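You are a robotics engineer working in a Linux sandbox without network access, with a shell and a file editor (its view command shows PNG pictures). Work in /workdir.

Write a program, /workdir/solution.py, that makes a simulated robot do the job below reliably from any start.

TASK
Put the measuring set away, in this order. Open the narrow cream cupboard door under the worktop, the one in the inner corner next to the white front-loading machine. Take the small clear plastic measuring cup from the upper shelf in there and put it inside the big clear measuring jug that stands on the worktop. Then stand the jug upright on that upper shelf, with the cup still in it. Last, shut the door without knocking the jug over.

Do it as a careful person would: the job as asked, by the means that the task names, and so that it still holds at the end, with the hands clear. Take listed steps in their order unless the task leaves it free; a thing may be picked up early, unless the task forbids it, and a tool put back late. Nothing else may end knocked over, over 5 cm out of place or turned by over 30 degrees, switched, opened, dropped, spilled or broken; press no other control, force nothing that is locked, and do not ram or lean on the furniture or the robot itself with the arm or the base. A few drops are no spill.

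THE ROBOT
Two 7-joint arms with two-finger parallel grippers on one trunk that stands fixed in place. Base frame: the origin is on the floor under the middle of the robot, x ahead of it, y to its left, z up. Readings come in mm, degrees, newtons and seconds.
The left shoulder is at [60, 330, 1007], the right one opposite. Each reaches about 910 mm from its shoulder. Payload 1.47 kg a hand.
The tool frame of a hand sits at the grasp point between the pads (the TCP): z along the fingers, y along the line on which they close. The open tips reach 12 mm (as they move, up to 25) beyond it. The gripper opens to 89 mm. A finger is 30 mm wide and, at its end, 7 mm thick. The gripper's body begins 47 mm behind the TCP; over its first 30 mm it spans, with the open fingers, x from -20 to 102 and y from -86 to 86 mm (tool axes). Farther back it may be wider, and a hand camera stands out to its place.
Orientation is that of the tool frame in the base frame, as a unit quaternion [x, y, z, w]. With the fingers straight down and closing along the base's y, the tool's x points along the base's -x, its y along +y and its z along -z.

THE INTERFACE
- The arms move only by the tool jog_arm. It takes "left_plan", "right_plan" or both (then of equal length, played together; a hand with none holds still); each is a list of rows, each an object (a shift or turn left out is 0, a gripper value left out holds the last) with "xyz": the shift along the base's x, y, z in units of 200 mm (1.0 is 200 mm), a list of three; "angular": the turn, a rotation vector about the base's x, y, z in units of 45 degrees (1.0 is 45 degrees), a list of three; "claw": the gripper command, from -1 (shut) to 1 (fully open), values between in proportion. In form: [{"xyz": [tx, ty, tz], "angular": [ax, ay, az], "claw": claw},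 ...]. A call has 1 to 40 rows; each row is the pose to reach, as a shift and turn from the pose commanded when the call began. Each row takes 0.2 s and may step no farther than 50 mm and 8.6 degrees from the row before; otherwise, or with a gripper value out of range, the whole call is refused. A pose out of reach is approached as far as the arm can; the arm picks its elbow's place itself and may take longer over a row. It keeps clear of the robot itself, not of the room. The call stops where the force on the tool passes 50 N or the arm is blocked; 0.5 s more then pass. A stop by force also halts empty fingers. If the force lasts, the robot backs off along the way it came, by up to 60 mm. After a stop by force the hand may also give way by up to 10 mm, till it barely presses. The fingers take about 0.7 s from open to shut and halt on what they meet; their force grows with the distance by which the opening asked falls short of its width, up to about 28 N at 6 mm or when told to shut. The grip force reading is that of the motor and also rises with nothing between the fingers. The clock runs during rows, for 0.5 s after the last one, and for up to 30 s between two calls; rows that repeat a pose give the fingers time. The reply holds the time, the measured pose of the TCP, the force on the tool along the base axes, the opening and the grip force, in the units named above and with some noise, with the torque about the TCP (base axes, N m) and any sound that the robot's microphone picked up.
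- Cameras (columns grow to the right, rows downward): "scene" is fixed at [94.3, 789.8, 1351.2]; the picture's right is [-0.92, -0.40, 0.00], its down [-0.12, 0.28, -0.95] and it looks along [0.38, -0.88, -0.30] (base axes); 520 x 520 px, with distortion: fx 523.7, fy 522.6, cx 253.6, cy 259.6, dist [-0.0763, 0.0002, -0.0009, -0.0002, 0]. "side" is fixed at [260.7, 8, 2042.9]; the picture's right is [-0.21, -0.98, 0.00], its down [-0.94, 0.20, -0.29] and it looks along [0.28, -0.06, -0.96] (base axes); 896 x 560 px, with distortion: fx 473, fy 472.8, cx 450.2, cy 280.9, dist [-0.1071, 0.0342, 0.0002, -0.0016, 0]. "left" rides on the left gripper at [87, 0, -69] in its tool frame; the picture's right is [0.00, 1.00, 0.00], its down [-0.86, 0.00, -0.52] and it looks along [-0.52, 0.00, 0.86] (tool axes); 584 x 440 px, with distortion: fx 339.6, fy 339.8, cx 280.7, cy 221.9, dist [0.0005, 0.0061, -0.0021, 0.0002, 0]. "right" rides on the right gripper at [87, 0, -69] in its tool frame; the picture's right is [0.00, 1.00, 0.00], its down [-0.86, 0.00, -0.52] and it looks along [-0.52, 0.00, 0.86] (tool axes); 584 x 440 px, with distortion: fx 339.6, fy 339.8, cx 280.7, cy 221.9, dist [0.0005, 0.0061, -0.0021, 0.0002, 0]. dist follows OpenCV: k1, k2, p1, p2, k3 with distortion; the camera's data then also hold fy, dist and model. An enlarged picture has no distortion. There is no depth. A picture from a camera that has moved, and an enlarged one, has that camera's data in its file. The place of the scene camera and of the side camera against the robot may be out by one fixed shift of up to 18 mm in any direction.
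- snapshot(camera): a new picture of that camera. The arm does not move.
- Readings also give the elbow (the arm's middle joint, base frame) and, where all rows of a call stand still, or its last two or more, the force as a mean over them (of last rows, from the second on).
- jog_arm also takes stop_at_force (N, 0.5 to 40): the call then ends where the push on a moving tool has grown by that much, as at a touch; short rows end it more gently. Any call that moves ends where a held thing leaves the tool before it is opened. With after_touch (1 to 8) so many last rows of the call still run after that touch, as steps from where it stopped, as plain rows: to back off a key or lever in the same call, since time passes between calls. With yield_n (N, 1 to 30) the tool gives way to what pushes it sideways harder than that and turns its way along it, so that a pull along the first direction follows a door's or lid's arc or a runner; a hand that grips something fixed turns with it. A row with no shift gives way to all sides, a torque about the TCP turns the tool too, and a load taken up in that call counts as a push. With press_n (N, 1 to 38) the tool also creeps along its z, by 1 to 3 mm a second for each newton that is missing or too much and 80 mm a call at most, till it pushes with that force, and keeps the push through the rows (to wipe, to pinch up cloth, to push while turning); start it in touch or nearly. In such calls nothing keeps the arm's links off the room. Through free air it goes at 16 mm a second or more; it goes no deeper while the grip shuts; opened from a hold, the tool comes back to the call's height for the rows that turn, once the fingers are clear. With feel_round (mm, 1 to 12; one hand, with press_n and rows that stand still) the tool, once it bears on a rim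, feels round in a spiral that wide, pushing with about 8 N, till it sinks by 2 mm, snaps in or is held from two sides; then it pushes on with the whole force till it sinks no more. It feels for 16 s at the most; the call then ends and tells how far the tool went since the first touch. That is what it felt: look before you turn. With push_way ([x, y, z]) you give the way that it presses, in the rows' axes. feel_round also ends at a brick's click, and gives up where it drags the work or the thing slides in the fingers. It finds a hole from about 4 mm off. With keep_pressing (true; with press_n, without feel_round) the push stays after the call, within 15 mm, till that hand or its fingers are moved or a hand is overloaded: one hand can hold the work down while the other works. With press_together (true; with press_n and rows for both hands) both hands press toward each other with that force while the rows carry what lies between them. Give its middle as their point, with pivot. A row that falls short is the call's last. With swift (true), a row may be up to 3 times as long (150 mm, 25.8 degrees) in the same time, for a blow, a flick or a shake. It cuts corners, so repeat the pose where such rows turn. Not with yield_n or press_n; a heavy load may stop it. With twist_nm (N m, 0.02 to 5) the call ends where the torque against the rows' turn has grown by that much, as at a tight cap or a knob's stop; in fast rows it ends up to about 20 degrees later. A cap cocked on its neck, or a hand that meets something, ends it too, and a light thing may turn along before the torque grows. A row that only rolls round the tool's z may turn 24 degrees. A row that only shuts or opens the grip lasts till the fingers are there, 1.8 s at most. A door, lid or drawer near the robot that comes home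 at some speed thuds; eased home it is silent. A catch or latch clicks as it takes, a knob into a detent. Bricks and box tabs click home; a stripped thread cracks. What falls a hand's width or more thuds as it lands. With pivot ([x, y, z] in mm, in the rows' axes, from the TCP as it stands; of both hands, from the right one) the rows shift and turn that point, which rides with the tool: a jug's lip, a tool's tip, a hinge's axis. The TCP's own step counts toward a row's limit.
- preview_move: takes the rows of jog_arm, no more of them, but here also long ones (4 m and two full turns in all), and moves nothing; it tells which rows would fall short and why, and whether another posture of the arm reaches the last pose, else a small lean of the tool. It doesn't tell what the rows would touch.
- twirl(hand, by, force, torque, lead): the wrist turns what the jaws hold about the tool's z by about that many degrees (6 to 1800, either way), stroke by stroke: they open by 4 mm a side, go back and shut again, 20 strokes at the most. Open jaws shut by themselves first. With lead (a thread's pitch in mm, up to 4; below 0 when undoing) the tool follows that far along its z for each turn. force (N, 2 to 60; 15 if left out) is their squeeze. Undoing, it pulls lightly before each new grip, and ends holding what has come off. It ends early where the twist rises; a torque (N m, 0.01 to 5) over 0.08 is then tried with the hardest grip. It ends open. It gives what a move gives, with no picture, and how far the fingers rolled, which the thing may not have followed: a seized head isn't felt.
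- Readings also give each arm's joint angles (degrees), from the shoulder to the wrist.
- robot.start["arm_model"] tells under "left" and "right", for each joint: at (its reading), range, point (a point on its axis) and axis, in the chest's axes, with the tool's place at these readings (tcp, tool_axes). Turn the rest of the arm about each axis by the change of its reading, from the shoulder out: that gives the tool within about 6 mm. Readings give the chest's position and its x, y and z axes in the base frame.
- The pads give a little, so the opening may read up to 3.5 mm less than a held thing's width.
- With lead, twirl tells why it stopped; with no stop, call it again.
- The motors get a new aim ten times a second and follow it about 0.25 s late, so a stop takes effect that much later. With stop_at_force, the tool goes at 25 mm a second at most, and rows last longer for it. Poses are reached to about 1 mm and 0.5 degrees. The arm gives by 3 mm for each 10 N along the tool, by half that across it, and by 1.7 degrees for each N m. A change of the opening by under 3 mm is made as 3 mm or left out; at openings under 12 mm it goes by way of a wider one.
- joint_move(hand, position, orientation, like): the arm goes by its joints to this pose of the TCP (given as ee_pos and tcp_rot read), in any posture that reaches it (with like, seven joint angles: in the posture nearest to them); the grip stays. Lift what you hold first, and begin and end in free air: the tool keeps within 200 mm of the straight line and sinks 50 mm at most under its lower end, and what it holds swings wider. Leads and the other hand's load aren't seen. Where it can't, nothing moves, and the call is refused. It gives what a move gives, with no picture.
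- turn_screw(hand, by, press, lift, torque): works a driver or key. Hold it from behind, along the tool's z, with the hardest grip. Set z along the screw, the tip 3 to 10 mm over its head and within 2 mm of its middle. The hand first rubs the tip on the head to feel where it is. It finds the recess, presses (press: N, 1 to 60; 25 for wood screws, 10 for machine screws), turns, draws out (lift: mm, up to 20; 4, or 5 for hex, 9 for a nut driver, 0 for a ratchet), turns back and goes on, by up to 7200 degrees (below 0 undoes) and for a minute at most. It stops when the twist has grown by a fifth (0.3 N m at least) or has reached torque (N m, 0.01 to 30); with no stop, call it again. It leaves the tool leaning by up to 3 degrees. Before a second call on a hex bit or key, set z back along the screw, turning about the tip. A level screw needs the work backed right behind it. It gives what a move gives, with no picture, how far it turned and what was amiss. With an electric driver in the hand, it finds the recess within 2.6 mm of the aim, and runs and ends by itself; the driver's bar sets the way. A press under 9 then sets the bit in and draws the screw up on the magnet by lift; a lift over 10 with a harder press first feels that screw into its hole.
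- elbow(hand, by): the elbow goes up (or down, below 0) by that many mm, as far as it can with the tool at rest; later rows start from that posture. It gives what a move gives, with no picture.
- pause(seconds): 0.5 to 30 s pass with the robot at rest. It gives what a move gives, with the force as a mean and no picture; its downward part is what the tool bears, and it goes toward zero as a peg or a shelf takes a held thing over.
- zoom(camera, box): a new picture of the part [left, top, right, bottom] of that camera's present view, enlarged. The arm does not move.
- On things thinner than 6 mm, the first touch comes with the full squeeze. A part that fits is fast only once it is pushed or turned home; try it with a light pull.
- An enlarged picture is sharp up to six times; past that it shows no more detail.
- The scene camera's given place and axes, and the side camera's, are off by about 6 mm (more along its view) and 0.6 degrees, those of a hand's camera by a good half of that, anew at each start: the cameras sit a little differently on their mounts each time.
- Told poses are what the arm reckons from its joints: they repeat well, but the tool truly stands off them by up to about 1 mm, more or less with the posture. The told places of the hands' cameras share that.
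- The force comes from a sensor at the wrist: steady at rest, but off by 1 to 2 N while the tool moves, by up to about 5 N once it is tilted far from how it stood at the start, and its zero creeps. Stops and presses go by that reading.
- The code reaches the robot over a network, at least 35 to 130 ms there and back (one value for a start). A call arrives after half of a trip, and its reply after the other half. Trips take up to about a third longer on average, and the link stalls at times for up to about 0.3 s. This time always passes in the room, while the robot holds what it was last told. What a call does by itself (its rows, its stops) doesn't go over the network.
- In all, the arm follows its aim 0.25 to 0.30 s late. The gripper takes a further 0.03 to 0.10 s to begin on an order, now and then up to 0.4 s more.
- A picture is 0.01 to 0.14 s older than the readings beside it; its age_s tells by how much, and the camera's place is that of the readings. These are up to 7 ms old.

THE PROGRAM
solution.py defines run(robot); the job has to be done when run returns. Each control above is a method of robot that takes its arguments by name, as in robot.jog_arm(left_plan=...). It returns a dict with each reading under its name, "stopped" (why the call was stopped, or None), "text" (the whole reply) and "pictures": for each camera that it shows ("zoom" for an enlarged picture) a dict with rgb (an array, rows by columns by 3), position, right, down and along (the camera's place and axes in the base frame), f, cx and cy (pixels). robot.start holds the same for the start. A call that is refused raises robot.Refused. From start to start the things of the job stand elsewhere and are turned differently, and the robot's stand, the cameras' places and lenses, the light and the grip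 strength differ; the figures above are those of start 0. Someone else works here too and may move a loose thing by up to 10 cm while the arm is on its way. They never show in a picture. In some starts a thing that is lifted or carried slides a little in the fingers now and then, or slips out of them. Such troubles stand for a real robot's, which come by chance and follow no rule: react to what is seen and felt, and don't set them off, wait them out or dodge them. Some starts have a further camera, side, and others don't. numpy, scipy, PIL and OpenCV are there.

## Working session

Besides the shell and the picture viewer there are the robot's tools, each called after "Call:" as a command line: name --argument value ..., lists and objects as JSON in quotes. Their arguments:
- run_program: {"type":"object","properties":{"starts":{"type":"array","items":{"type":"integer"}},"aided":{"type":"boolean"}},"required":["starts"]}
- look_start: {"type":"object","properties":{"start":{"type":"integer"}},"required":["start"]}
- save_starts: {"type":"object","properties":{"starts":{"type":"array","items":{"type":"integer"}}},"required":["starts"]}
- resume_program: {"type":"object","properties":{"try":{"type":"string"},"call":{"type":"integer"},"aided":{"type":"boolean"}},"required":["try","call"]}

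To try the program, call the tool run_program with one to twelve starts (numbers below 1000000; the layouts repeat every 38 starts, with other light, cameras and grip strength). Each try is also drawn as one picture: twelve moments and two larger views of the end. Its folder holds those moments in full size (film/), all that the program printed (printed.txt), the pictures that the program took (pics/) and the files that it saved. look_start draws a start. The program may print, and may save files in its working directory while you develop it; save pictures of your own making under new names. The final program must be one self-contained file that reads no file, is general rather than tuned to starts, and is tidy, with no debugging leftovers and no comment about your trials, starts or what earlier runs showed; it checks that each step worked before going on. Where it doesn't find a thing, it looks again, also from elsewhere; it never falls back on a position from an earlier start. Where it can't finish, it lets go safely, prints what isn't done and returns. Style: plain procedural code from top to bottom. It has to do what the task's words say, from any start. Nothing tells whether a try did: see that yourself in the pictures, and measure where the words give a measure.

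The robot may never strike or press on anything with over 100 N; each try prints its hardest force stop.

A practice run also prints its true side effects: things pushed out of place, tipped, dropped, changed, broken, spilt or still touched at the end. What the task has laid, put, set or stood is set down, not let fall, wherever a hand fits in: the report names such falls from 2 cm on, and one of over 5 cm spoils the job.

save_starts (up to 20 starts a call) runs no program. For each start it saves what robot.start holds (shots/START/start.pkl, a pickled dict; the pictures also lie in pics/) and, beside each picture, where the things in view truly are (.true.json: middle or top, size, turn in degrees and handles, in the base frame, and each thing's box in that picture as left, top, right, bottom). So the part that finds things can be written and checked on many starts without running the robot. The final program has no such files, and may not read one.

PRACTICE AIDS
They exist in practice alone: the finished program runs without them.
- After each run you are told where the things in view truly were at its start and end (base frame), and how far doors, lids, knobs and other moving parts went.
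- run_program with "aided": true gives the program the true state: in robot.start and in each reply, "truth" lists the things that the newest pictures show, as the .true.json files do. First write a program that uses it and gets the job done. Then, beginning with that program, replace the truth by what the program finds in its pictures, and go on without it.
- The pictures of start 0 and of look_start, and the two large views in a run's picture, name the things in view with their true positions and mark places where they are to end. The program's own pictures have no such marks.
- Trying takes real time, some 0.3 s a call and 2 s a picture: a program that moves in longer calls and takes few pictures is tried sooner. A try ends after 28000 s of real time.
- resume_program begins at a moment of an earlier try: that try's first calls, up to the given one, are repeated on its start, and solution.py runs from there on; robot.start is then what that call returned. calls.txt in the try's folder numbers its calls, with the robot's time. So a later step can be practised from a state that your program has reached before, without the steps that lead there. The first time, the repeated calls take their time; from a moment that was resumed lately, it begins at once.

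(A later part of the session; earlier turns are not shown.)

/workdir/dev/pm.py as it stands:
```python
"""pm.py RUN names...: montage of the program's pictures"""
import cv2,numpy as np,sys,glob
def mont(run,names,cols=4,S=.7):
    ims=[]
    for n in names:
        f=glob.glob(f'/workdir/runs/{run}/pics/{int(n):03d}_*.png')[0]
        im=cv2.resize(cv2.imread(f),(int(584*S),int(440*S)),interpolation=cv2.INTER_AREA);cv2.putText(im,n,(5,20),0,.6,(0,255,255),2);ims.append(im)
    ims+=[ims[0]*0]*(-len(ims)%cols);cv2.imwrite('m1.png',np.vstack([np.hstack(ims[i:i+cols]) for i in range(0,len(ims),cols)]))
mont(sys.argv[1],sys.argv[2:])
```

```bash
cd /workdir/dev; cat src/60_ways.py; sed -n 84,400p src/48_things.py; sed -n 40,140p src/10_head.py
```

```text
# ---------------------------------------------------------------- ways of handling the cup and the jug

def rim_grasp(around, heading, pitch):
    """The tool in the jug's frame, pinching the wall so many degrees from the handle; heading is 90 or -90."""
    sine, cosine = np.sin(np.radians(pitch)), np.cos(np.radians(pitch))
    depth = np.minimum(47 * sine - 20 * cosine - 3, 20)
    return (spin("z", around) @ shift(JUG_RIM - 3 - 3 * cosine, 0, JUG_HEIGHT - depth) @ spin("y", JUG_TAPER)
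            @ aim(heading, pitch))


def handle_grasp(pitch, height, depth):
    """The tool in the jug's frame, gripping the handle from behind, depth mm beyond the TCP."""
    return shift(HANDLE[-1, 0] + 2, 0, height) @ aim(180, pitch) @ shift(z=-depth)


def from_above(poses, height):
    return shift(z=np.linspace(height, 0, 4)) @ poses


def from_behind(poses):
    """Ways down to the poses, begun a little behind them so that the camera sees all of the jug."""
    return shift(*-np.array([50, 25, 0, 0]) * poses[..., :2, 2].transpose(2, 0, 1)) @ from_above(poses, 90)


def from_outside(dice, ways):
    """The ways, each led up to from the mouth of the cupboard."""
    before, aside, rise, turn = spread(dice[:, -4:], (20, 150), (-0.8, 0.8), (0, 0.5), (-35, 35))
    part = np.linspace(1, 0, LEAD_IN, endpoint=False)
    x, y, z = ways[:, :1, :3, 3].transpose(2, 0, 1)
    out = part * np.maximum(x + before, 10)
    lead = shift(x - out, y + aside * out, z + rise * out) @ spin("z", turn * out / 250) @ shift(-x, -y, -z)
    return np.concatenate([lead @ ways[:, :1], ways], 1)


def jug_task(job, dice, grasp):
    """Come down on the jug's handle."""
    grips = np.tile(job["things"]["jug"] @ grasp, (len(dice), 1, 1, 1))
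    return make_task(from_behind(grips), JUG_GAP, 3, busy=("jug",))


def crowding(job, jugs):
    """By how much the jug, on each of its ways, comes nearer to other things than it should."""
    balls, room = np.array(LOADS["jug"]), np.full(jugs.shape[:2], 2 * LEAST)
    centres = np.moveaxis(apply(jugs, balls[:, :3]), -1, 0)
    for name in job["things"].keys() - {"jug"}:
        room = np.minimum(room, (thing_distance(centres, name, job["things"][name]) - balls[:, 3]).min(-1))
    return room[:, 0] - room.min(1)


def restage_task(job, dice, wish, weights):
    """Pinch the jug's rim and take it toward a wished pose; in this weak hold it stays low over the worktop.

    The weights tell how much each mm and each degree count that it stays short of that pose.
    """
    around, heading, pitch, moved, turned, sense, bow = spread(
        dice, (-90, 90), (-1, 1), (28, 90), (0, 2), (0, 2), (-160, 160), (-1, 1))
    jug, part = job["things"]["jug"], np.linspace(0, 1, 15)
    move, turn = difference(jug, wish)
    turn = ((turn[2] + sense + 180) % 360 - sense - 180) * turned.clip(0, 1)
    path = complex(*move[:2]) * moved.clip(0, 1) * (part + 0.6j * bow ** 3 * np.sin(np.pi * part))
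    jugs = shift(np.maximum(path.real, min(NEAREST_EDGE - jug[0, 3], 0)), path.imag) @ jug @ spin("z", part * turn)
    grips = jugs @ rim_grasp(around + np.copysign(50, around), np.copysign(90, heading), pitch)
    ways = np.hstack([from_behind(grips[:, :1]), shift(z=30) @ grips, from_above(grips[:, -1:], 75)[:, ::-1]])
    short = weights @ np.linalg.norm(difference(jugs[:, -1], wish), axis=-1)
    firmness = np.minimum(pitch / 4, 2 * pitch - 70) - np.abs(around) / 10
    liking = np.ravel(firmness - np.abs(turn) / 10 - 5 * bow ** 2) - short
    return make_task(ways, JUG_GAP, 3, liking - 20 * crowding(job, jugs), busy=("jug",))


def cover_task(job, dice, grasp, slack):
    """Lower the held jug, mouth down, over the cup, draw the cup to the handy spot in it and lift it off.

    The rim passes high over the cup where it can, since the jug may hang lower than it seems to. Over a cup
    that stands against a wall, it comes down at a steep slant and so wedges the cup off the wall.
    """
    cup, goal, walls = job["things"]["cup"][:3, 3], job["handy spot"][:3, 3], WALLS + [JUG_RIM + 2, -JUG_RIM - 2]
    aside, toward = abs(cup[1] - cup[1].clip(*walls)), (goal - cup) / np.linalg.norm(goal - cup)
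    wedging, play = aside > CUP_PLAY, max(CUP_PLAY ** 2 - aside ** 2, 0) ** 0.5
    yaw, last_yaw, high_tilt, low_tilt, short, over = spread(
        dice, (-30, 50), (-30, 55), (28, 45) if wedging else (-35, 20), (0, 25), (0, play), (18, 50))
    part = np.concatenate([np.zeros(3), np.linspace(0, 1, 8), np.ones(3)])
    places = cup + part[:, None] * (goal - cup) + np.array([0] * 4 + [40] * 7 + [22] * 3)[:, None] * toward
    height = np.array([CUP_HEIGHT, 48, 26] + [DRAWING_HEIGHT] * 9 + [52, CUP_HEIGHT])
    height = height + over * (height == CUP_HEIGHT)
    liking = 1.5 * np.minimum(over, 40) - (np.abs(last_yaw - yaw) + np.abs(low_tilt - 8)) / 10
    if wedging:
        tilt = np.where((DRAWING_HEIGHT < height) & (height < 50), high_tilt, low_tilt)
        ahead = JUG_RIM * np.cos(np.radians(tilt))
        liking += 2 * high_tilt - np.abs(yaw)
    else:
        tilt = low_tilt + (high_tilt - low_tilt) * np.interp(height, (DRAWING_HEIGHT, 92), (0, 1))
        ahead = JUG_RIM - (short + np.maximum(90 - height, 0) ** 2 / 450) * (part == 0)
        liking -= np.abs(high_tilt - 5) / 5 + short ** 2 / 25
    mouths = (shift(*places.T) @ spin("z", yaw + part * (last_yaw - yaw))
              @ shift(ahead, 0, height) @ spin("y", tilt) @ shift(-JUG_RIM))
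    hold = spin("y", 180) @ shift(z=-JUG_HEIGHT) @ grasp
    mouths = from_outside(dice, mouths @ hold) @ np.linalg.inv(hold)
    spare = np.minimum(np.linalg.norm(mouths[..., :2, 3] - mouths[:, LEAD_IN + 1, None, :2, 3], axis=-1) / 6, 20)
    mouths[..., 1, 3] = mouths[..., 1, 3].clip(walls[0] + spare, walls[1] - spare)
    deepest = np.abs(np.arange(mouths.shape[1]) - LEAD_IN - 1.5) < 3
    return make_task(mouths @ hold, HANDLE_WIDTH, LEAD_IN + 3, liking,
                     load_balls("jug", grasp) - [0, 0, 0, 16], busy=("cup", "jug"), slack=slack * deepest)


def cup_side_task(job, dice, cup):
    """Reach into the cupboard and put the fingers round the cup; the last bit goes straight down."""
    yaw, pitch, slope = spread(dice, (-35, 50), (12, 50), (0, 40))
    grips = shift(*cup[:3, 3]) @ shift(z=[68, 68, 68, 54]) @ aim(yaw, pitch) @ shift(z=-3)
    ways = aim(yaw, slope) @ shift(z=[-85, -42, 0, 0]) @ np.linalg.inv(aim(yaw, slope)) @ grips
    return make_task(from_outside(dice, ways), CUP_GAP, LEAD_IN + 3, busy=("cup",))


def inner_grasp(yaw):
    """The tool in the cup's frame, with the finger tips in its mouth."""
    return shift(z=CUP_HEIGHT + 7) @ aim(yaw, 90)


def cup_top_task(job, dice):
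    """Dip the shut fingers into the cup."""
    yaw, = spread(dice, (-200, 200))
    return make_task(from_above(job["things"]["cup"] @ inner_grasp(yaw), 66), 0, 3, busy=("cup",))


def into_jug_task(job, dice):
    """Lower the hand with the cup into the middle of the jug, best spread along its spout; high up it may lean."""
    yaw, toward, lean = spread(dice, (-200, 200), (-200, 200), (0, 20))
    leaning = spin("z", toward) @ spin("y", lean * [1, 0.6, 0.2, 0, 0]) @ spin("z", -toward)
    heights = JUG_FLOOR + np.array([172, 120, 70, 35, 0])
    ways = job["things"]["jug"] @ shift(-2, 0, heights + CUP_HEIGHT) @ leaning @ shift(z=-CUP_HEIGHT) @ inner_grasp(yaw)
    return make_task(ways, SPREAD_GAP, 4, -25 * np.abs(np.cos(np.radians(yaw))) - lean / 3, busy=("jug",))


def closeness(job, name, places):
    """By how much a thing at each of these places would leave too little room for a hand beside the others."""
    lacking = [POSTS[other][0][1] + 130 - np.linalg.norm(places - pose[:2, 3], axis=1)
               for other, pose in job["things"].items() if other != name]
    return np.maximum(lacking, 0).sum(0)


def nesting_place_task(job, dice):
    """Lower the cup into the jug as if that stood elsewhere: near its place, and with a free way to get there."""
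    jug = job["things"]["jug"]
    x, y = spread(dice[:, 3:], (NEAREST_EDGE, 300), (-720, 60))
    moves = shift(*np.linspace(0, 1, 9) * np.array([x - jug[0, 3], y - jug[1, 3]]))
    task = into_jug_task({"things": {"jug": moves[:, -1:] @ jug}}, dice)
    liking = np.minimum(x[:, 0], NEAREST_EDGE + 50) / 2 - np.linalg.norm(moves[:, -1, :3, 3], axis=1) / 8
    return {**task, "liking": liking - closeness(job, "jug", np.hstack([x, y])) / 2 - 20 * crowding(job, moves @ jug)}


def shelf_task(job, dice, grasp):
    """Carry the held jug into the cupboard and lower it on the shelf."""
    x, y, yaw = spread(dice, (135, 260), (-260, -110), (-35, 55))
    jugs = shift(x, y, SHELF) @ spin("z", yaw + 180)
    return make_task(from_outside(dice, from_above(jugs @ grasp, 63)), JUG_GAP, LEAD_IN + 3,
                     np.minimum(x, 180) / 4 - np.abs(y + 185) / 10, load_balls("jug", grasp, 15), busy=("jug", "cup"))


def worktop_task(job, dice, grasp, name):
    """Lower a thing on the worktop, handy for the working arm and clear of other things."""
    x, y, yaw = spread(dice, (NEAREST_EDGE - 12 * (name == "cup"), 260), (-720, 60), (-200, 200))
    stands, places = shift(x, y, WORKTOP) @ spin("z", yaw), np.hstack([x, y])
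    away = np.linalg.norm(places - job["arms"][job["worker"]]["points"][0, :2], axis=1)
    liking = -((away - 490) / 45) ** 4 - np.abs(places - [110, -250]) @ [1 / 8, 1 / 20]
    liking -= closeness(job, name, places) / 2
    return make_task(from_above(stands @ grasp, 75), CUP_GAP, 3, liking, load_balls(name, grasp, 15), busy=(name,))


def locate(job, side, name, guess=None, leeway=(125, 125)):
    """Look from here for the cup or the jug, near a guess or else near its last place; tells whether it was found."""
    view = snapshot(job, side)
    pose, found = fit_standing(job, view, name, job["things"][name] if guess is None else guess, leeway)
    height = POSTS[name][0][2]
    closer = zoom_on(job, side, view, pose[:3, 3] + [0, 0, height / 2], 0.9 * height)
    if closer:
        pose, found = fit_standing(job, closer, name, pose, (50, 50))
    if found:
        job["things"][name] = pose
    job["sure"][name] = found
    return found


def search(job, name, level, scatter):
    """Look over the whole worktop or shelf for a thing, from a place picked with some scatter."""
    middle, leeway, distances, yaws, pitches, rolls = LOOKOUTS[level]
    off = job["random"].uniform(-scatter, scatter, 4)
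    side, _ = reach(job, look_task, (*(middle + off[:2] * leeway / 2), level + 50), distances,
                    yaws + 12 * off[2:3], pitches + 10 * off[3:], rolls)
    if side is None:
        return
    if level == WORKTOP and not scatter:
        find_plant(job, snapshot(job, side))
    locate(job, side, name, shift(*middle, level), leeway)


def know(job, name):
    """Make sure of where the cup or the jug stands, searching first on the level where it was last."""
    low = in_cupboard(job["things"][name]) if name in job["things"] else name == "cup"
    likely, other = (SHELF, WORKTOP) if low else (WORKTOP, SHELF)
    for level, scatter in ((likely, 0), (likely, 0.6), (likely, 1), (other, 0), (likely, 1), (other, 1), (likely, 1)):
        if not job["sure"][name] and (level == WORKTOP or job["door"] > AJAR):
            search(job, name, level, scatter)
    return job["sure"][name]


def survey(job):
    """Find the room and the jug; until the jug is found, keep off the worktop."""
    job["unseen"] = [((-30, -800, WORKTOP), (600, 150, WORKTOP + 235))]
    found = find_room(job) and know(job, "jug")
    job["unseen"] = []
    return found


def cup_on_fingers(job, side):
    """Whether the cup hangs on the spread fingers, which their opening doesn't tell."""
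    pads, from_pads = tool_pose(job, side) @ shift(z=10), shift(z=-10) @ np.linalg.inv(job["held"][1])
    _, quality, _ = best_fit(job, [snapshot(job, side)], YELLOWER, shape_of("cup"), lambda x, z, sag, skew:
                             pads @ shift(x, 0, z) @ spin("y", sag) @ spin("x", skew) @ from_pads,
                             [(-8, 8), (-12, 12), (-15, 15), (-4, 4)])
    if quality < 0.62:
        lose_hold(job, side)
    return job["held"] is not None


def slippage(grasp, other):
    """How far the jug's foot or mouth lies apart between two grasps."""
    ends = apply(np.linalg.inv([grasp, other]), np.array([[0, 0, 0], [0, 0, JUG_HEIGHT]]))
    return np.linalg.norm(ends[0] - ends[1], axis=1).max()


def fit_grasp(job, views, before):
    """The grasp on the handle that lays the jug best on views in the tool frame, and how well it does."""
    pads = shift(z=10)
    (out, _, up), pitch = (before @ pads)[:3, 3], heading_of(-before[[0, 2], 2])
    pose, quality, _ = best_fit(
        job, views, GREYER, shape_of("jug", close_by=True), lambda x, y, z, sag, twist, skew: pads @ np.linalg.inv(
            shift((out + x).clip(70, 108), y, (up + z).clip(20, 140)) @ aim(180 + twist, pitch + sag, skew)),
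        [(-25, 25), (-2.5, 2.5), (-95, 95), (-60, 60), (-5, 5), (-4, 4)])
    return np.linalg.inv(pose), quality


def view_from_tool(job, side):
    view = snapshot(job, side)
    return {**view, "pose": np.linalg.inv(tool_pose(job, side)) @ view["pose"]}


def measure_grasp(job, side):
    """If the jug hangs by its handle, see how it sits in the fingers now, and note whether that shows clearly.

    Where it seems to have slid, the hand nods for two more views, in which only the background moves.
    """
    if job["held"] is None or job["held"][1][0, 3] < JUG_RIM or gap_of(job, side) < 1.5:
        return
    before, here, views = job["held"][1], tool_pose(job, side), [view_from_tool(job, side)]
    grasp, quality = fit_grasp(job, views, before)
    if slippage(grasp, before) > SLIP:
        for aside, down in ((2, 1), (-1, 2)):
            glide(job, side, here @ spin("x", aside) @ spin("y", down))
            views.append(view_from_tool(job, side))
        glide(job, side, here)
        grasp, quality = fit_grasp(job, views, before)
    if quality > 0.44:
        job["held"] = "jug", grasp
    job["sure"]["jug"] = quality > 0.44 or slippage(grasp, before) < SLIP


]
DOOR = [((0, -DOOR_WIDTH, 170), (DOOR_THICKNESS, 0, DOOR_TOP)), ((-38, -348, 835), (0, -314, 869))]

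# The loose things, in frames at the middle of their feet; the jug's x points to its handle.
CUP_HEIGHT, JUG_HEIGHT, JUG_RIM, JUG_FLOOR, JUG_TAPER, JUG_SPOUT = 75.0, 145.3, 59.7, 4.0, 4.5, 12.0
PROFILES = {"cup": [(14.5, 0), (21.7, CUP_HEIGHT)], "jug": [(44, 0), (49.2, 5), (JUG_RIM, JUG_HEIGHT)]}
HANDLE = np.array([[58, 134.5, 11, 5.5], [80, 132.6, 11.4, 5.5], [92, 126.6, 11.4, 5.5], [96.8, 112, 11.2, 5.5],
                   [92.8, 37, 11.2, 5], [92.8, 30, 7, 3.5], [92.8, 27, 0, 0]])      # x, z, half width, half thickness
# What stands for them in planning: upright posts (x, radius, height), and balls (x, y, z, radius) when carried.
POSTS = {"cup": [(0, 24, 75)], "jug": [(0, 62, 145), (-45, 28, 145), (85, 18, 135)], "plant": [(0, 110, 230)]}
LOADS = {"cup": [(0, 0, 14, 23), (0, 0, 40, 22), (0, 0, 64, 25)],
         "jug": [(-12, 0, 12, 36), (0, 0, 55, 53), (0, 0, 90, 56), (-58, 0, 132, 14), (86, 0, 120, 18), (93, 0, 34, 14)]
         + [(radius * np.cos(angle), radius * np.sin(angle), z, 15)
            for radius, z in ((36, 13), (46, 132)) for angle in np.radians(range(0, 360, 45))]}
CUP_GAP, JUG_GAP, SPREAD_GAP, HANDLE_WIDTH = 66.0, 48.0, 17.0, 22.0     # openings of the fingers
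NEAREST_EDGE = 42.0     # the least x at which the jug stands safely on the worktop
CUP_PLAY = 30.0         # how far from the middle of the jug's mouth the cup still passes in
DRAWING_HEIGHT = 8.0    # of the jug's rim over the shelf: a cup that is pushed low down slides and doesn't topple
SLIP = 10.0             # how far the jug may move in the fingers before its way is planned anew

# Holds on the jug's handle: the tool's pitch, the height of the grip, and how far beyond the TCP the handle lies.
SHELVING_HOLDS = [(20, 58, 10), (35, 64, 10), (50, 80, 10)]
DRAWING_HOLDS = [(25, 75, 10), (10, 65, 10), (-6, 55, 10)]
FINGERTIP_HOLD = (-15, 44, 16)

# The robot: boxes in the base frame, rows of balls (link, from, to, radius) on the upright right arm,
# measured from its shoulder (the left arm is its mirror image), and balls (x, y, z, radius) in the tool frame.
TRUNK = [((-145, -480, 675), (172, 480, 740)), ((-90, -90, 0), (90, 90, 700)),
         ((-140, -30, 700), (-80, 30, 1600)), ((-150, -100, 1520), (0, 100, 1635))]
ARM = [(0, (0, 0, -110), (0, 0, 0), 48), (0, (0, 50, 0), (0, 50, 0), 50),
       (1, (0, 75, 0), (0, 75, 100), 50), (1, (0, 38, 145), (0, 38, 145), 48), (1, (0, 0, 125), (0, 0, 200), 47),
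       (2, (25, 10, 245), (52, 20, 293), 47), (2, (52, -25, 293), (52, -25, 293), 47),
       (3, (52, -65, 293), (0, -55, 375), 45), (3, (-10, -25, 415), (-10, -25, 415), 43),
       (3, (-25, 0, 405), (-25, 0, 500), 42),
       (4, (-25, -28, 535), (-25, -58, 597), 36),
       (5, (-25, -45, 635), (-25, 25, 635), 41), (5, (-62, 10, 655), (-62, 10, 655), 42),
       (5, (-101, 0, 625), (-101, 0, 720), 41)]
HAND = [(0, 14, -130, 40), (0, -14, -130, 40), (0, 24, -98, 33), (0, -24, -98, 33), (0, 32, -68, 24),
        (0, -32, -68, 24), (0, 0, -68, 24), (-36, 0, -108, 27), (94, 0, -81, 22), (62, 0, -105, 14)]
ARM_BALLS = np.array([(link, *centre, radius) for link, a, b, radius in ARM
                      for centre in np.linspace(a, b, 1 + int(np.ceil(np.linalg.norm(np.subtract(a, b)) / radius)))])
CAMERA = np.array([[0, -0.856, -0.517, 87], [1, 0, 0, 0], [0, -0.517, 0.856, -69], [0, 0, 0, 1]])
FINGER_OUTLINE = [(15, 7.5, -3), (15, 7.5, 10.5), (15, 2, 10.5), (13, 0, 10.5),
                  (-13, 0, 10.5), (-14.5, 0, 8), (-14.5, 0, -27)]          # as the camera sees it; y outside the pad
FINGER_SECTIONS = [(0, 0, 8), (38, 0, 14), (48, 0, 32), (75, 10, 60)]      # behind the tip; from, to outside the pad
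WIDE_OPEN = 89.0
STRIDES = np.array([4, 4, 3, 3, 1.5, 1.5, 0.7])     # mm that the arm sweeps for a degree of each joint
SPACING = np.array([3, 4, 2, 3, 2, 4, 2])           # how much each joint counts in telling postures apart

# Pictures: weights of the logarithms of red, green and blue by which things stand out, and the blurs of a search.
GREYER, YELLOWER, DARKER, UNTINTED = (-1, 0, 1), (0.5, 0.5, -1), (-1, -1, -1), (0, 0, 0)
BLURS = (6.0, 3.0, 1.5, 0.6)

# How a level is looked over: its middle, half its size, and the camera's distances, yaws, pitches and rolls.
LOOKOUTS = {WORKTOP: ((280, -280), (300, 580), (680, 830), (-30, 50), (35, 50), (-30, 30)),
            SHELF: ((270, -185), (205, 150), (520, 660), (-5, 22), (26, 40), (-180, 180))}

# Margins of a planned motion: the least that is accepted, and what counts as ample.
LEAST, AMPLE = 10.0, 30.0
SLACK = 3.0     # by how much the least margin may be cut where nothing else reaches the cup
DICE = 10       # random numbers that pick one of a task's ways
LEAD_IN = 7     # steps of a way that lead from the cupboard's mouth to the work inside


# ---------------------------------------------------------------- poses

def shift(x=0.0, y=0.0, z=0.0):
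    x, y, z = np.broadcast_arrays(x, y, z)
    pose = np.tile(np.eye(4), x.shape + (1, 1))
    pose[..., :3, 3] = np.stack([x, y, z], -1)
    return pose


def spin(axis, degrees):
    i, j = {"x": (1, 2), "y": (2, 0), "z": (0, 1)}[axis]
    angle = np.radians(degrees)
    pose = np.tile(np.eye(4), np.shape(angle) + (1, 1))
    pose[..., i, i] = pose[..., j, j] = np.cos(angle)
    pose[..., j, i] = np.sin(angle)
    pose[..., i, j] = -np.sin(angle)
    return pose


def aim(yaw, pitch, roll=0.0):
    """A tool that points along yaw and pitch degrees below level; with no roll its camera is on top."""
    return spin("z", yaw) @ spin("y", np.add(pitch, 90)) @ spin("z", np.add(roll, 180))


def heading_of(direction):
    return np.degrees(np.arctan2(direction[1], direction[0]))


def apply(pose, points):
    return points @ np.swapaxes(pose[..., :3, :3], -1, -2) + pose[..., None, :3, 3]


def difference(a, b):
    """The shift and the rotation vector that lead from pose a to pose b."""
    turn = b[..., :3, :3] @ np.swapaxes(a[..., :3, :3], -1, -2)
    vector = Rotation.from_matrix(turn.reshape(-1, 3, 3)).as_rotvec(degrees=True)
    return b[..., :3, 3] - a[..., :3, 3], vector.reshape(turn.shape[:-1])
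```

```bash
cd /workdir/dev; python pm.py 068_start223 112 120 125 127 129 135 136 137 139 140 143 144
```

```text
(no output)
```

View /workdir/dev/m1.png

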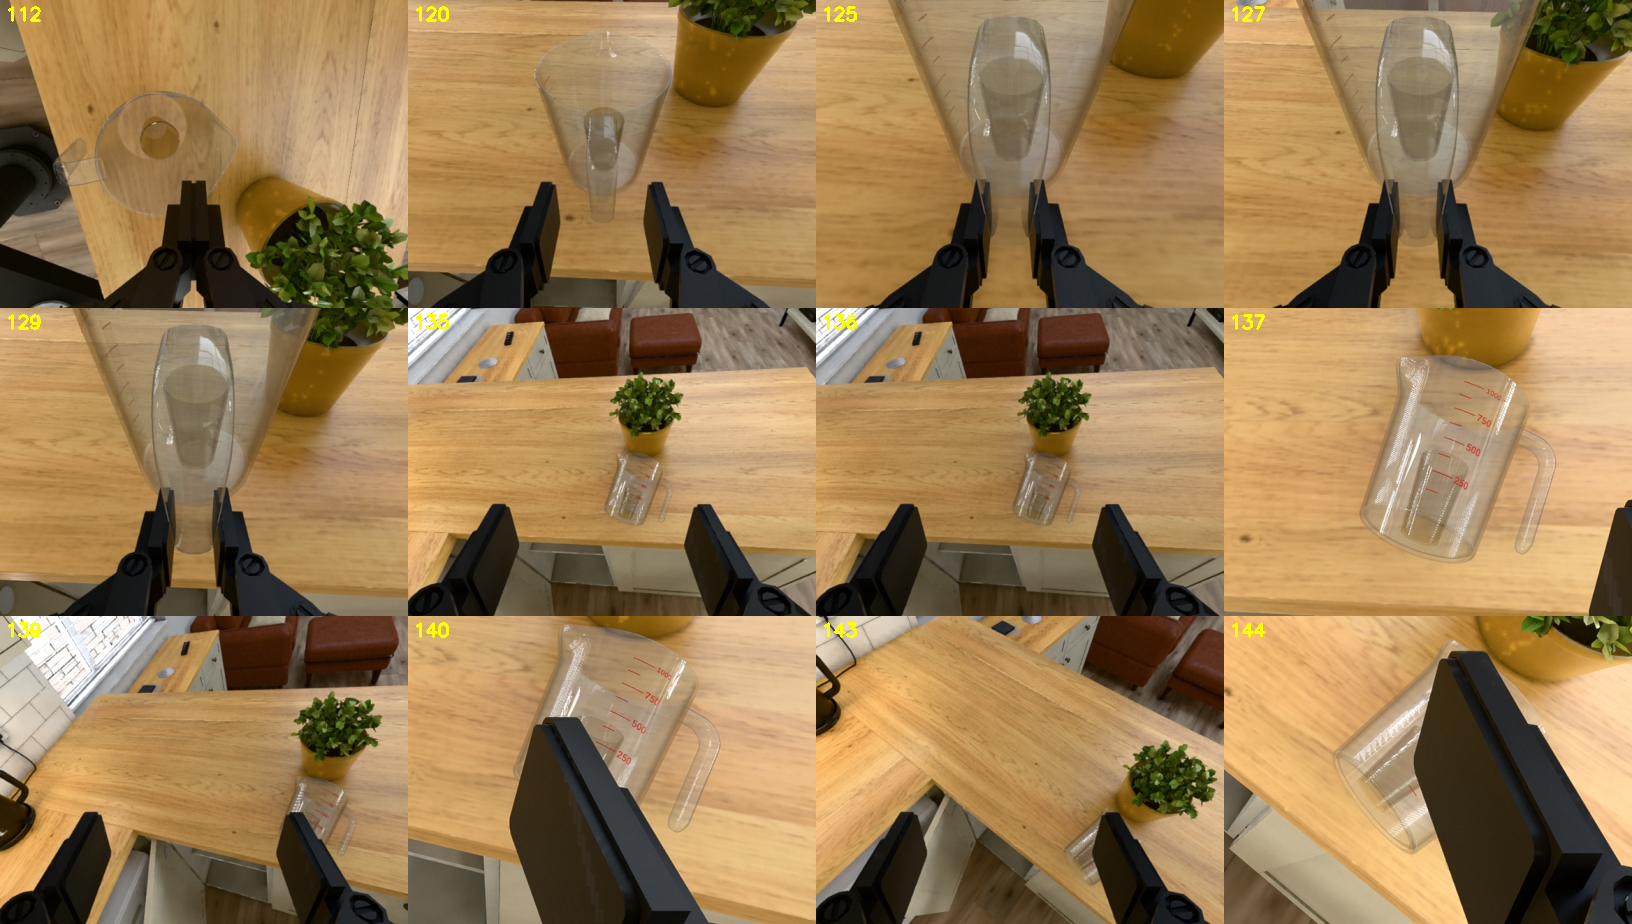

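```bash
cd /workdir/dev; cat > s_text.py <<'E'
def run(robot):
    print(robot.start["text"]); print("stopped:", robot.start.get("stopped"))
E
cp s_text.py ../solution.py; ls ../runs/068_start229/pics/*.png | xargs -n1 basename | sed 's/_right.png//; s/_zoom.png/z/' | tr '\n' ' '
```

```text
000_left.png 000 000_scene.png 000_side.png 008_left.png 009_left.png 010z 016_left.png 038_left.png 039z 062 063z 087 088z 095 096z 102 109 115 116z 140 144 146 149 151 156 158 160 162 164 167 169 171 173 176 178 180 182 184 187 189 191 194 197 199 201 203 206 208 211 213 215 217 219 222 224 226 228 230 233 235 237 239 241 243 246 248 250 252 254 256 258 262 264 266 268 270 272 274 277 279 281 283 286 288 290 294 296 299 301 303 305 307 310 311 313 315 317 319 323 326 329 335 345 349 351 353 357 359 361 363 366 368 370 372 374 376 379 381 385 387 389 391 393 396 399 401 403 405 407 409 411 414 416 418 422 424 426 428 431 433 435 437 439 443 445 447 451 457 463 468 470 473 475 478 481 485 488 491 494 496 498 500 503 506 508 510 513 515 517 519 521 524 526 528 530 532 534 536 538 542 544 546 549 551 553 555 557 560 562 564 566 568 570 573 574 577 579 581 583 585 587 589 591 594 596 599 602 604 606 608 610 612 614 616 618 620 622 624 626 630 637 641 645 647 650 654 657 659 661 663 666 668 670 672 675 677 679 681 683 686 688 690 693 695 698 700 702 704 707 710 712 714 718 720 722 727 728z 
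```

Call:
resume_program --try "068_start223" --call 102 --aided true

```text
start 223: the program ran to its end; ended at 262 s after 0 calls; force stops 0; side effects: measuring jug tipped; measuring jug was dropped, not set down; picture: runs/069_start223/film.png
truly, at the start (base frame, mm): corner cupboard door middle [675.0, -49.0, 530.0], turned to 0.0 degrees (shut 0.0, open 72.0); measuring jug middle [760.0, -251.0, 1008.0], turned 21.0 degrees
truly, at the end (base frame, mm): corner cupboard door middle [631.0, 156.0, 530.0], turned to 69.9 degrees (shut 0.0, open 72.0); egg water measure middle [535.0, -260.0, 965.0], turned 16.0 degrees; measuring jug middle [538.0, -291.0, 989.0], turned -152.0 degrees; potted thyme middle [668.0, -461.0, 1046.0], turned -135.0 degrees
truly, parts that move: corner cupboard door turns from 0 (shut) to 72 (open) degrees: 0 at the start, 0 to 69.9 on the way, 69.9 at the end; tumble dryer start button slides from 0 (shut) to 2 (open) mm: -0 at the start, -0 to -0 on the way, -0 at the end; tumble dryer power button slides from 0 (shut) to 2 (open) mm: -0 at the start, -0 to -0 on the way, -0 at the end; tumble dryer programme dial turns from 0 (shut) to 300 (open) degrees: -0 at the start, -0 to -0 on the way, -0 at the end; tumble dryer door turns from 0 (shut) to 100 (open) degrees: 0 at the start, 0 to 0 on the way, 0 at the end
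clock: 262.4
left_ee_pos: [261.1, 540.1, 1294.5]
left_tcp_rot: [0.897, -0.438, 0.018, -0.057]
left_force: [0.2, 0.0, 0.6]
left_moment: [-0.01, 0.04, 0.0]
left_finger_gap: 88.8
left_finger_force: 0.1
left_joint angles: [-0.6, -29.0, -23.0, 84.7, -15.3, 115.1, -81.0]
left_elbow: [-40.0, 348.9, 1287.0]
right_ee_pos: [491.6, -101.9, 1139.7]
right_tcp_rot: [0.748, -0.327, 0.527, 0.237]
right_force: [1.8, 1.8, 2.4]
right_moment: [0.14, 0.29, -0.28]
right_finger_gap: 0.0
right_finger_force: 16.1
right_joint angles: [51.5, 3.1, 5.1, 107.2, -67.0, 96.1, 113.5]
right_elbow: [98.9, -274.0, 1297.1]
right joints allow a turn about the tool's z of: [60.0, -280.0]
chest position: [-0.1, 0.0, 1007.1]
chest axes: [[1.0, 0.0, 0.0], [0.0, 1.0, 0.0], [0.0, 0.0, 1.0]]
stopped in row 6 (right hand): the held thing left the tool; the commanded pose is now the measured one
stopped: stopped in row 6 (right hand): the held thing left the tool; the commanded pose is now the measured one
```

```bash
cd /workdir; cp /tmp/main_068.py solution.py; md5sum solution.py
```

```text
e4873537340de5586a15661e0097e493  solution.py
```

```bash
cd /workdir/dev; python pm.py 068_start229 115 140 144 146 149 151 156 162 171 182 191 201 215 230 246 258 274 294 311 329
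```

```text
(no output)
```

View /workdir/dev/m1.png

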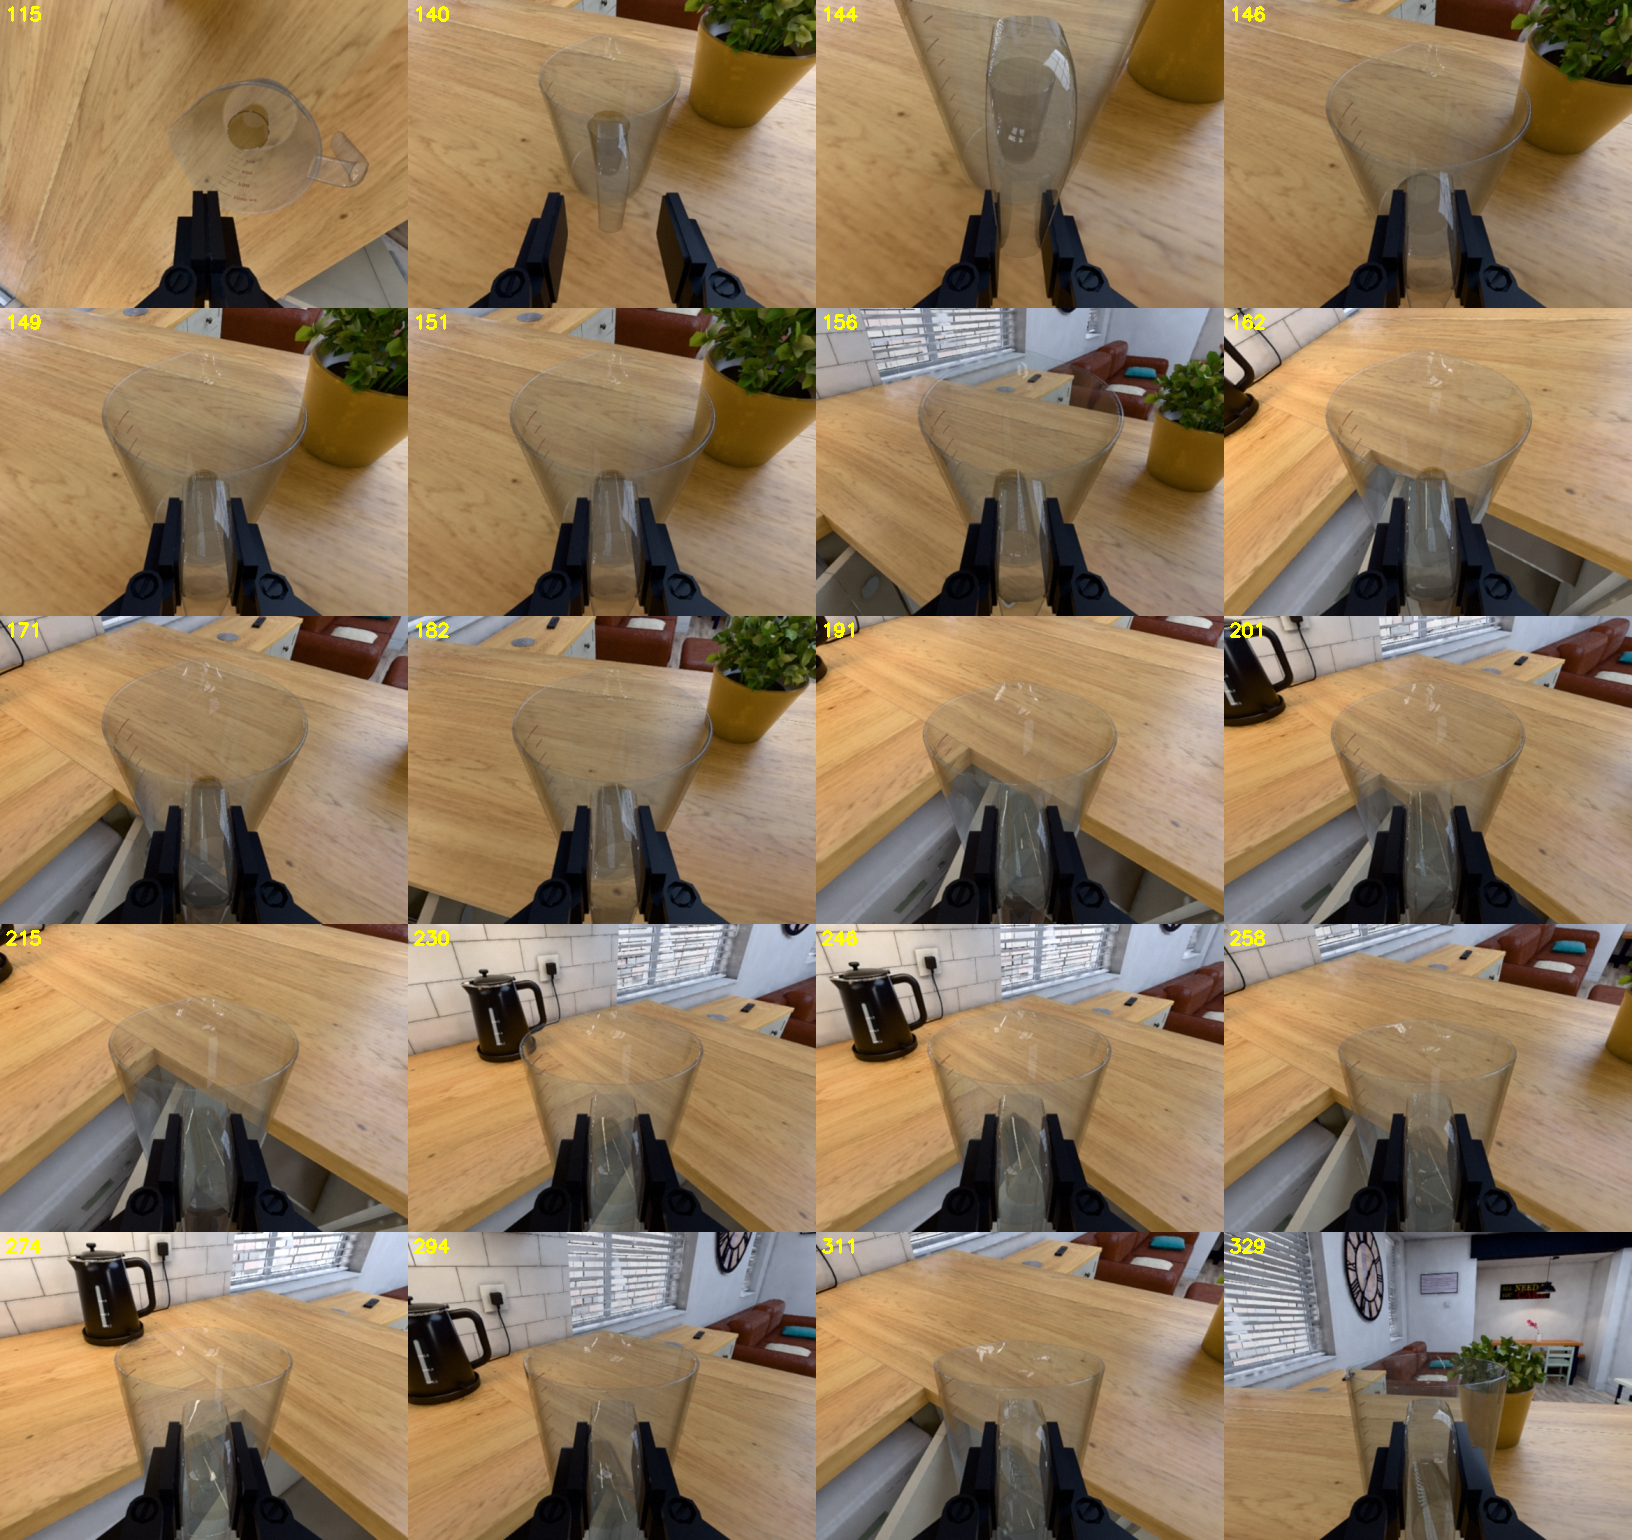

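```bash
cd /workdir/dev; python pm.py 068_start229 335 345 349 351 357 385 451 457 463 468 470 475 574 630 637 641 645 647 722 728; grep -n "snapshot\|zoom" ../runs/068_start229/calls.txt | wc -l
```

```text
254
```

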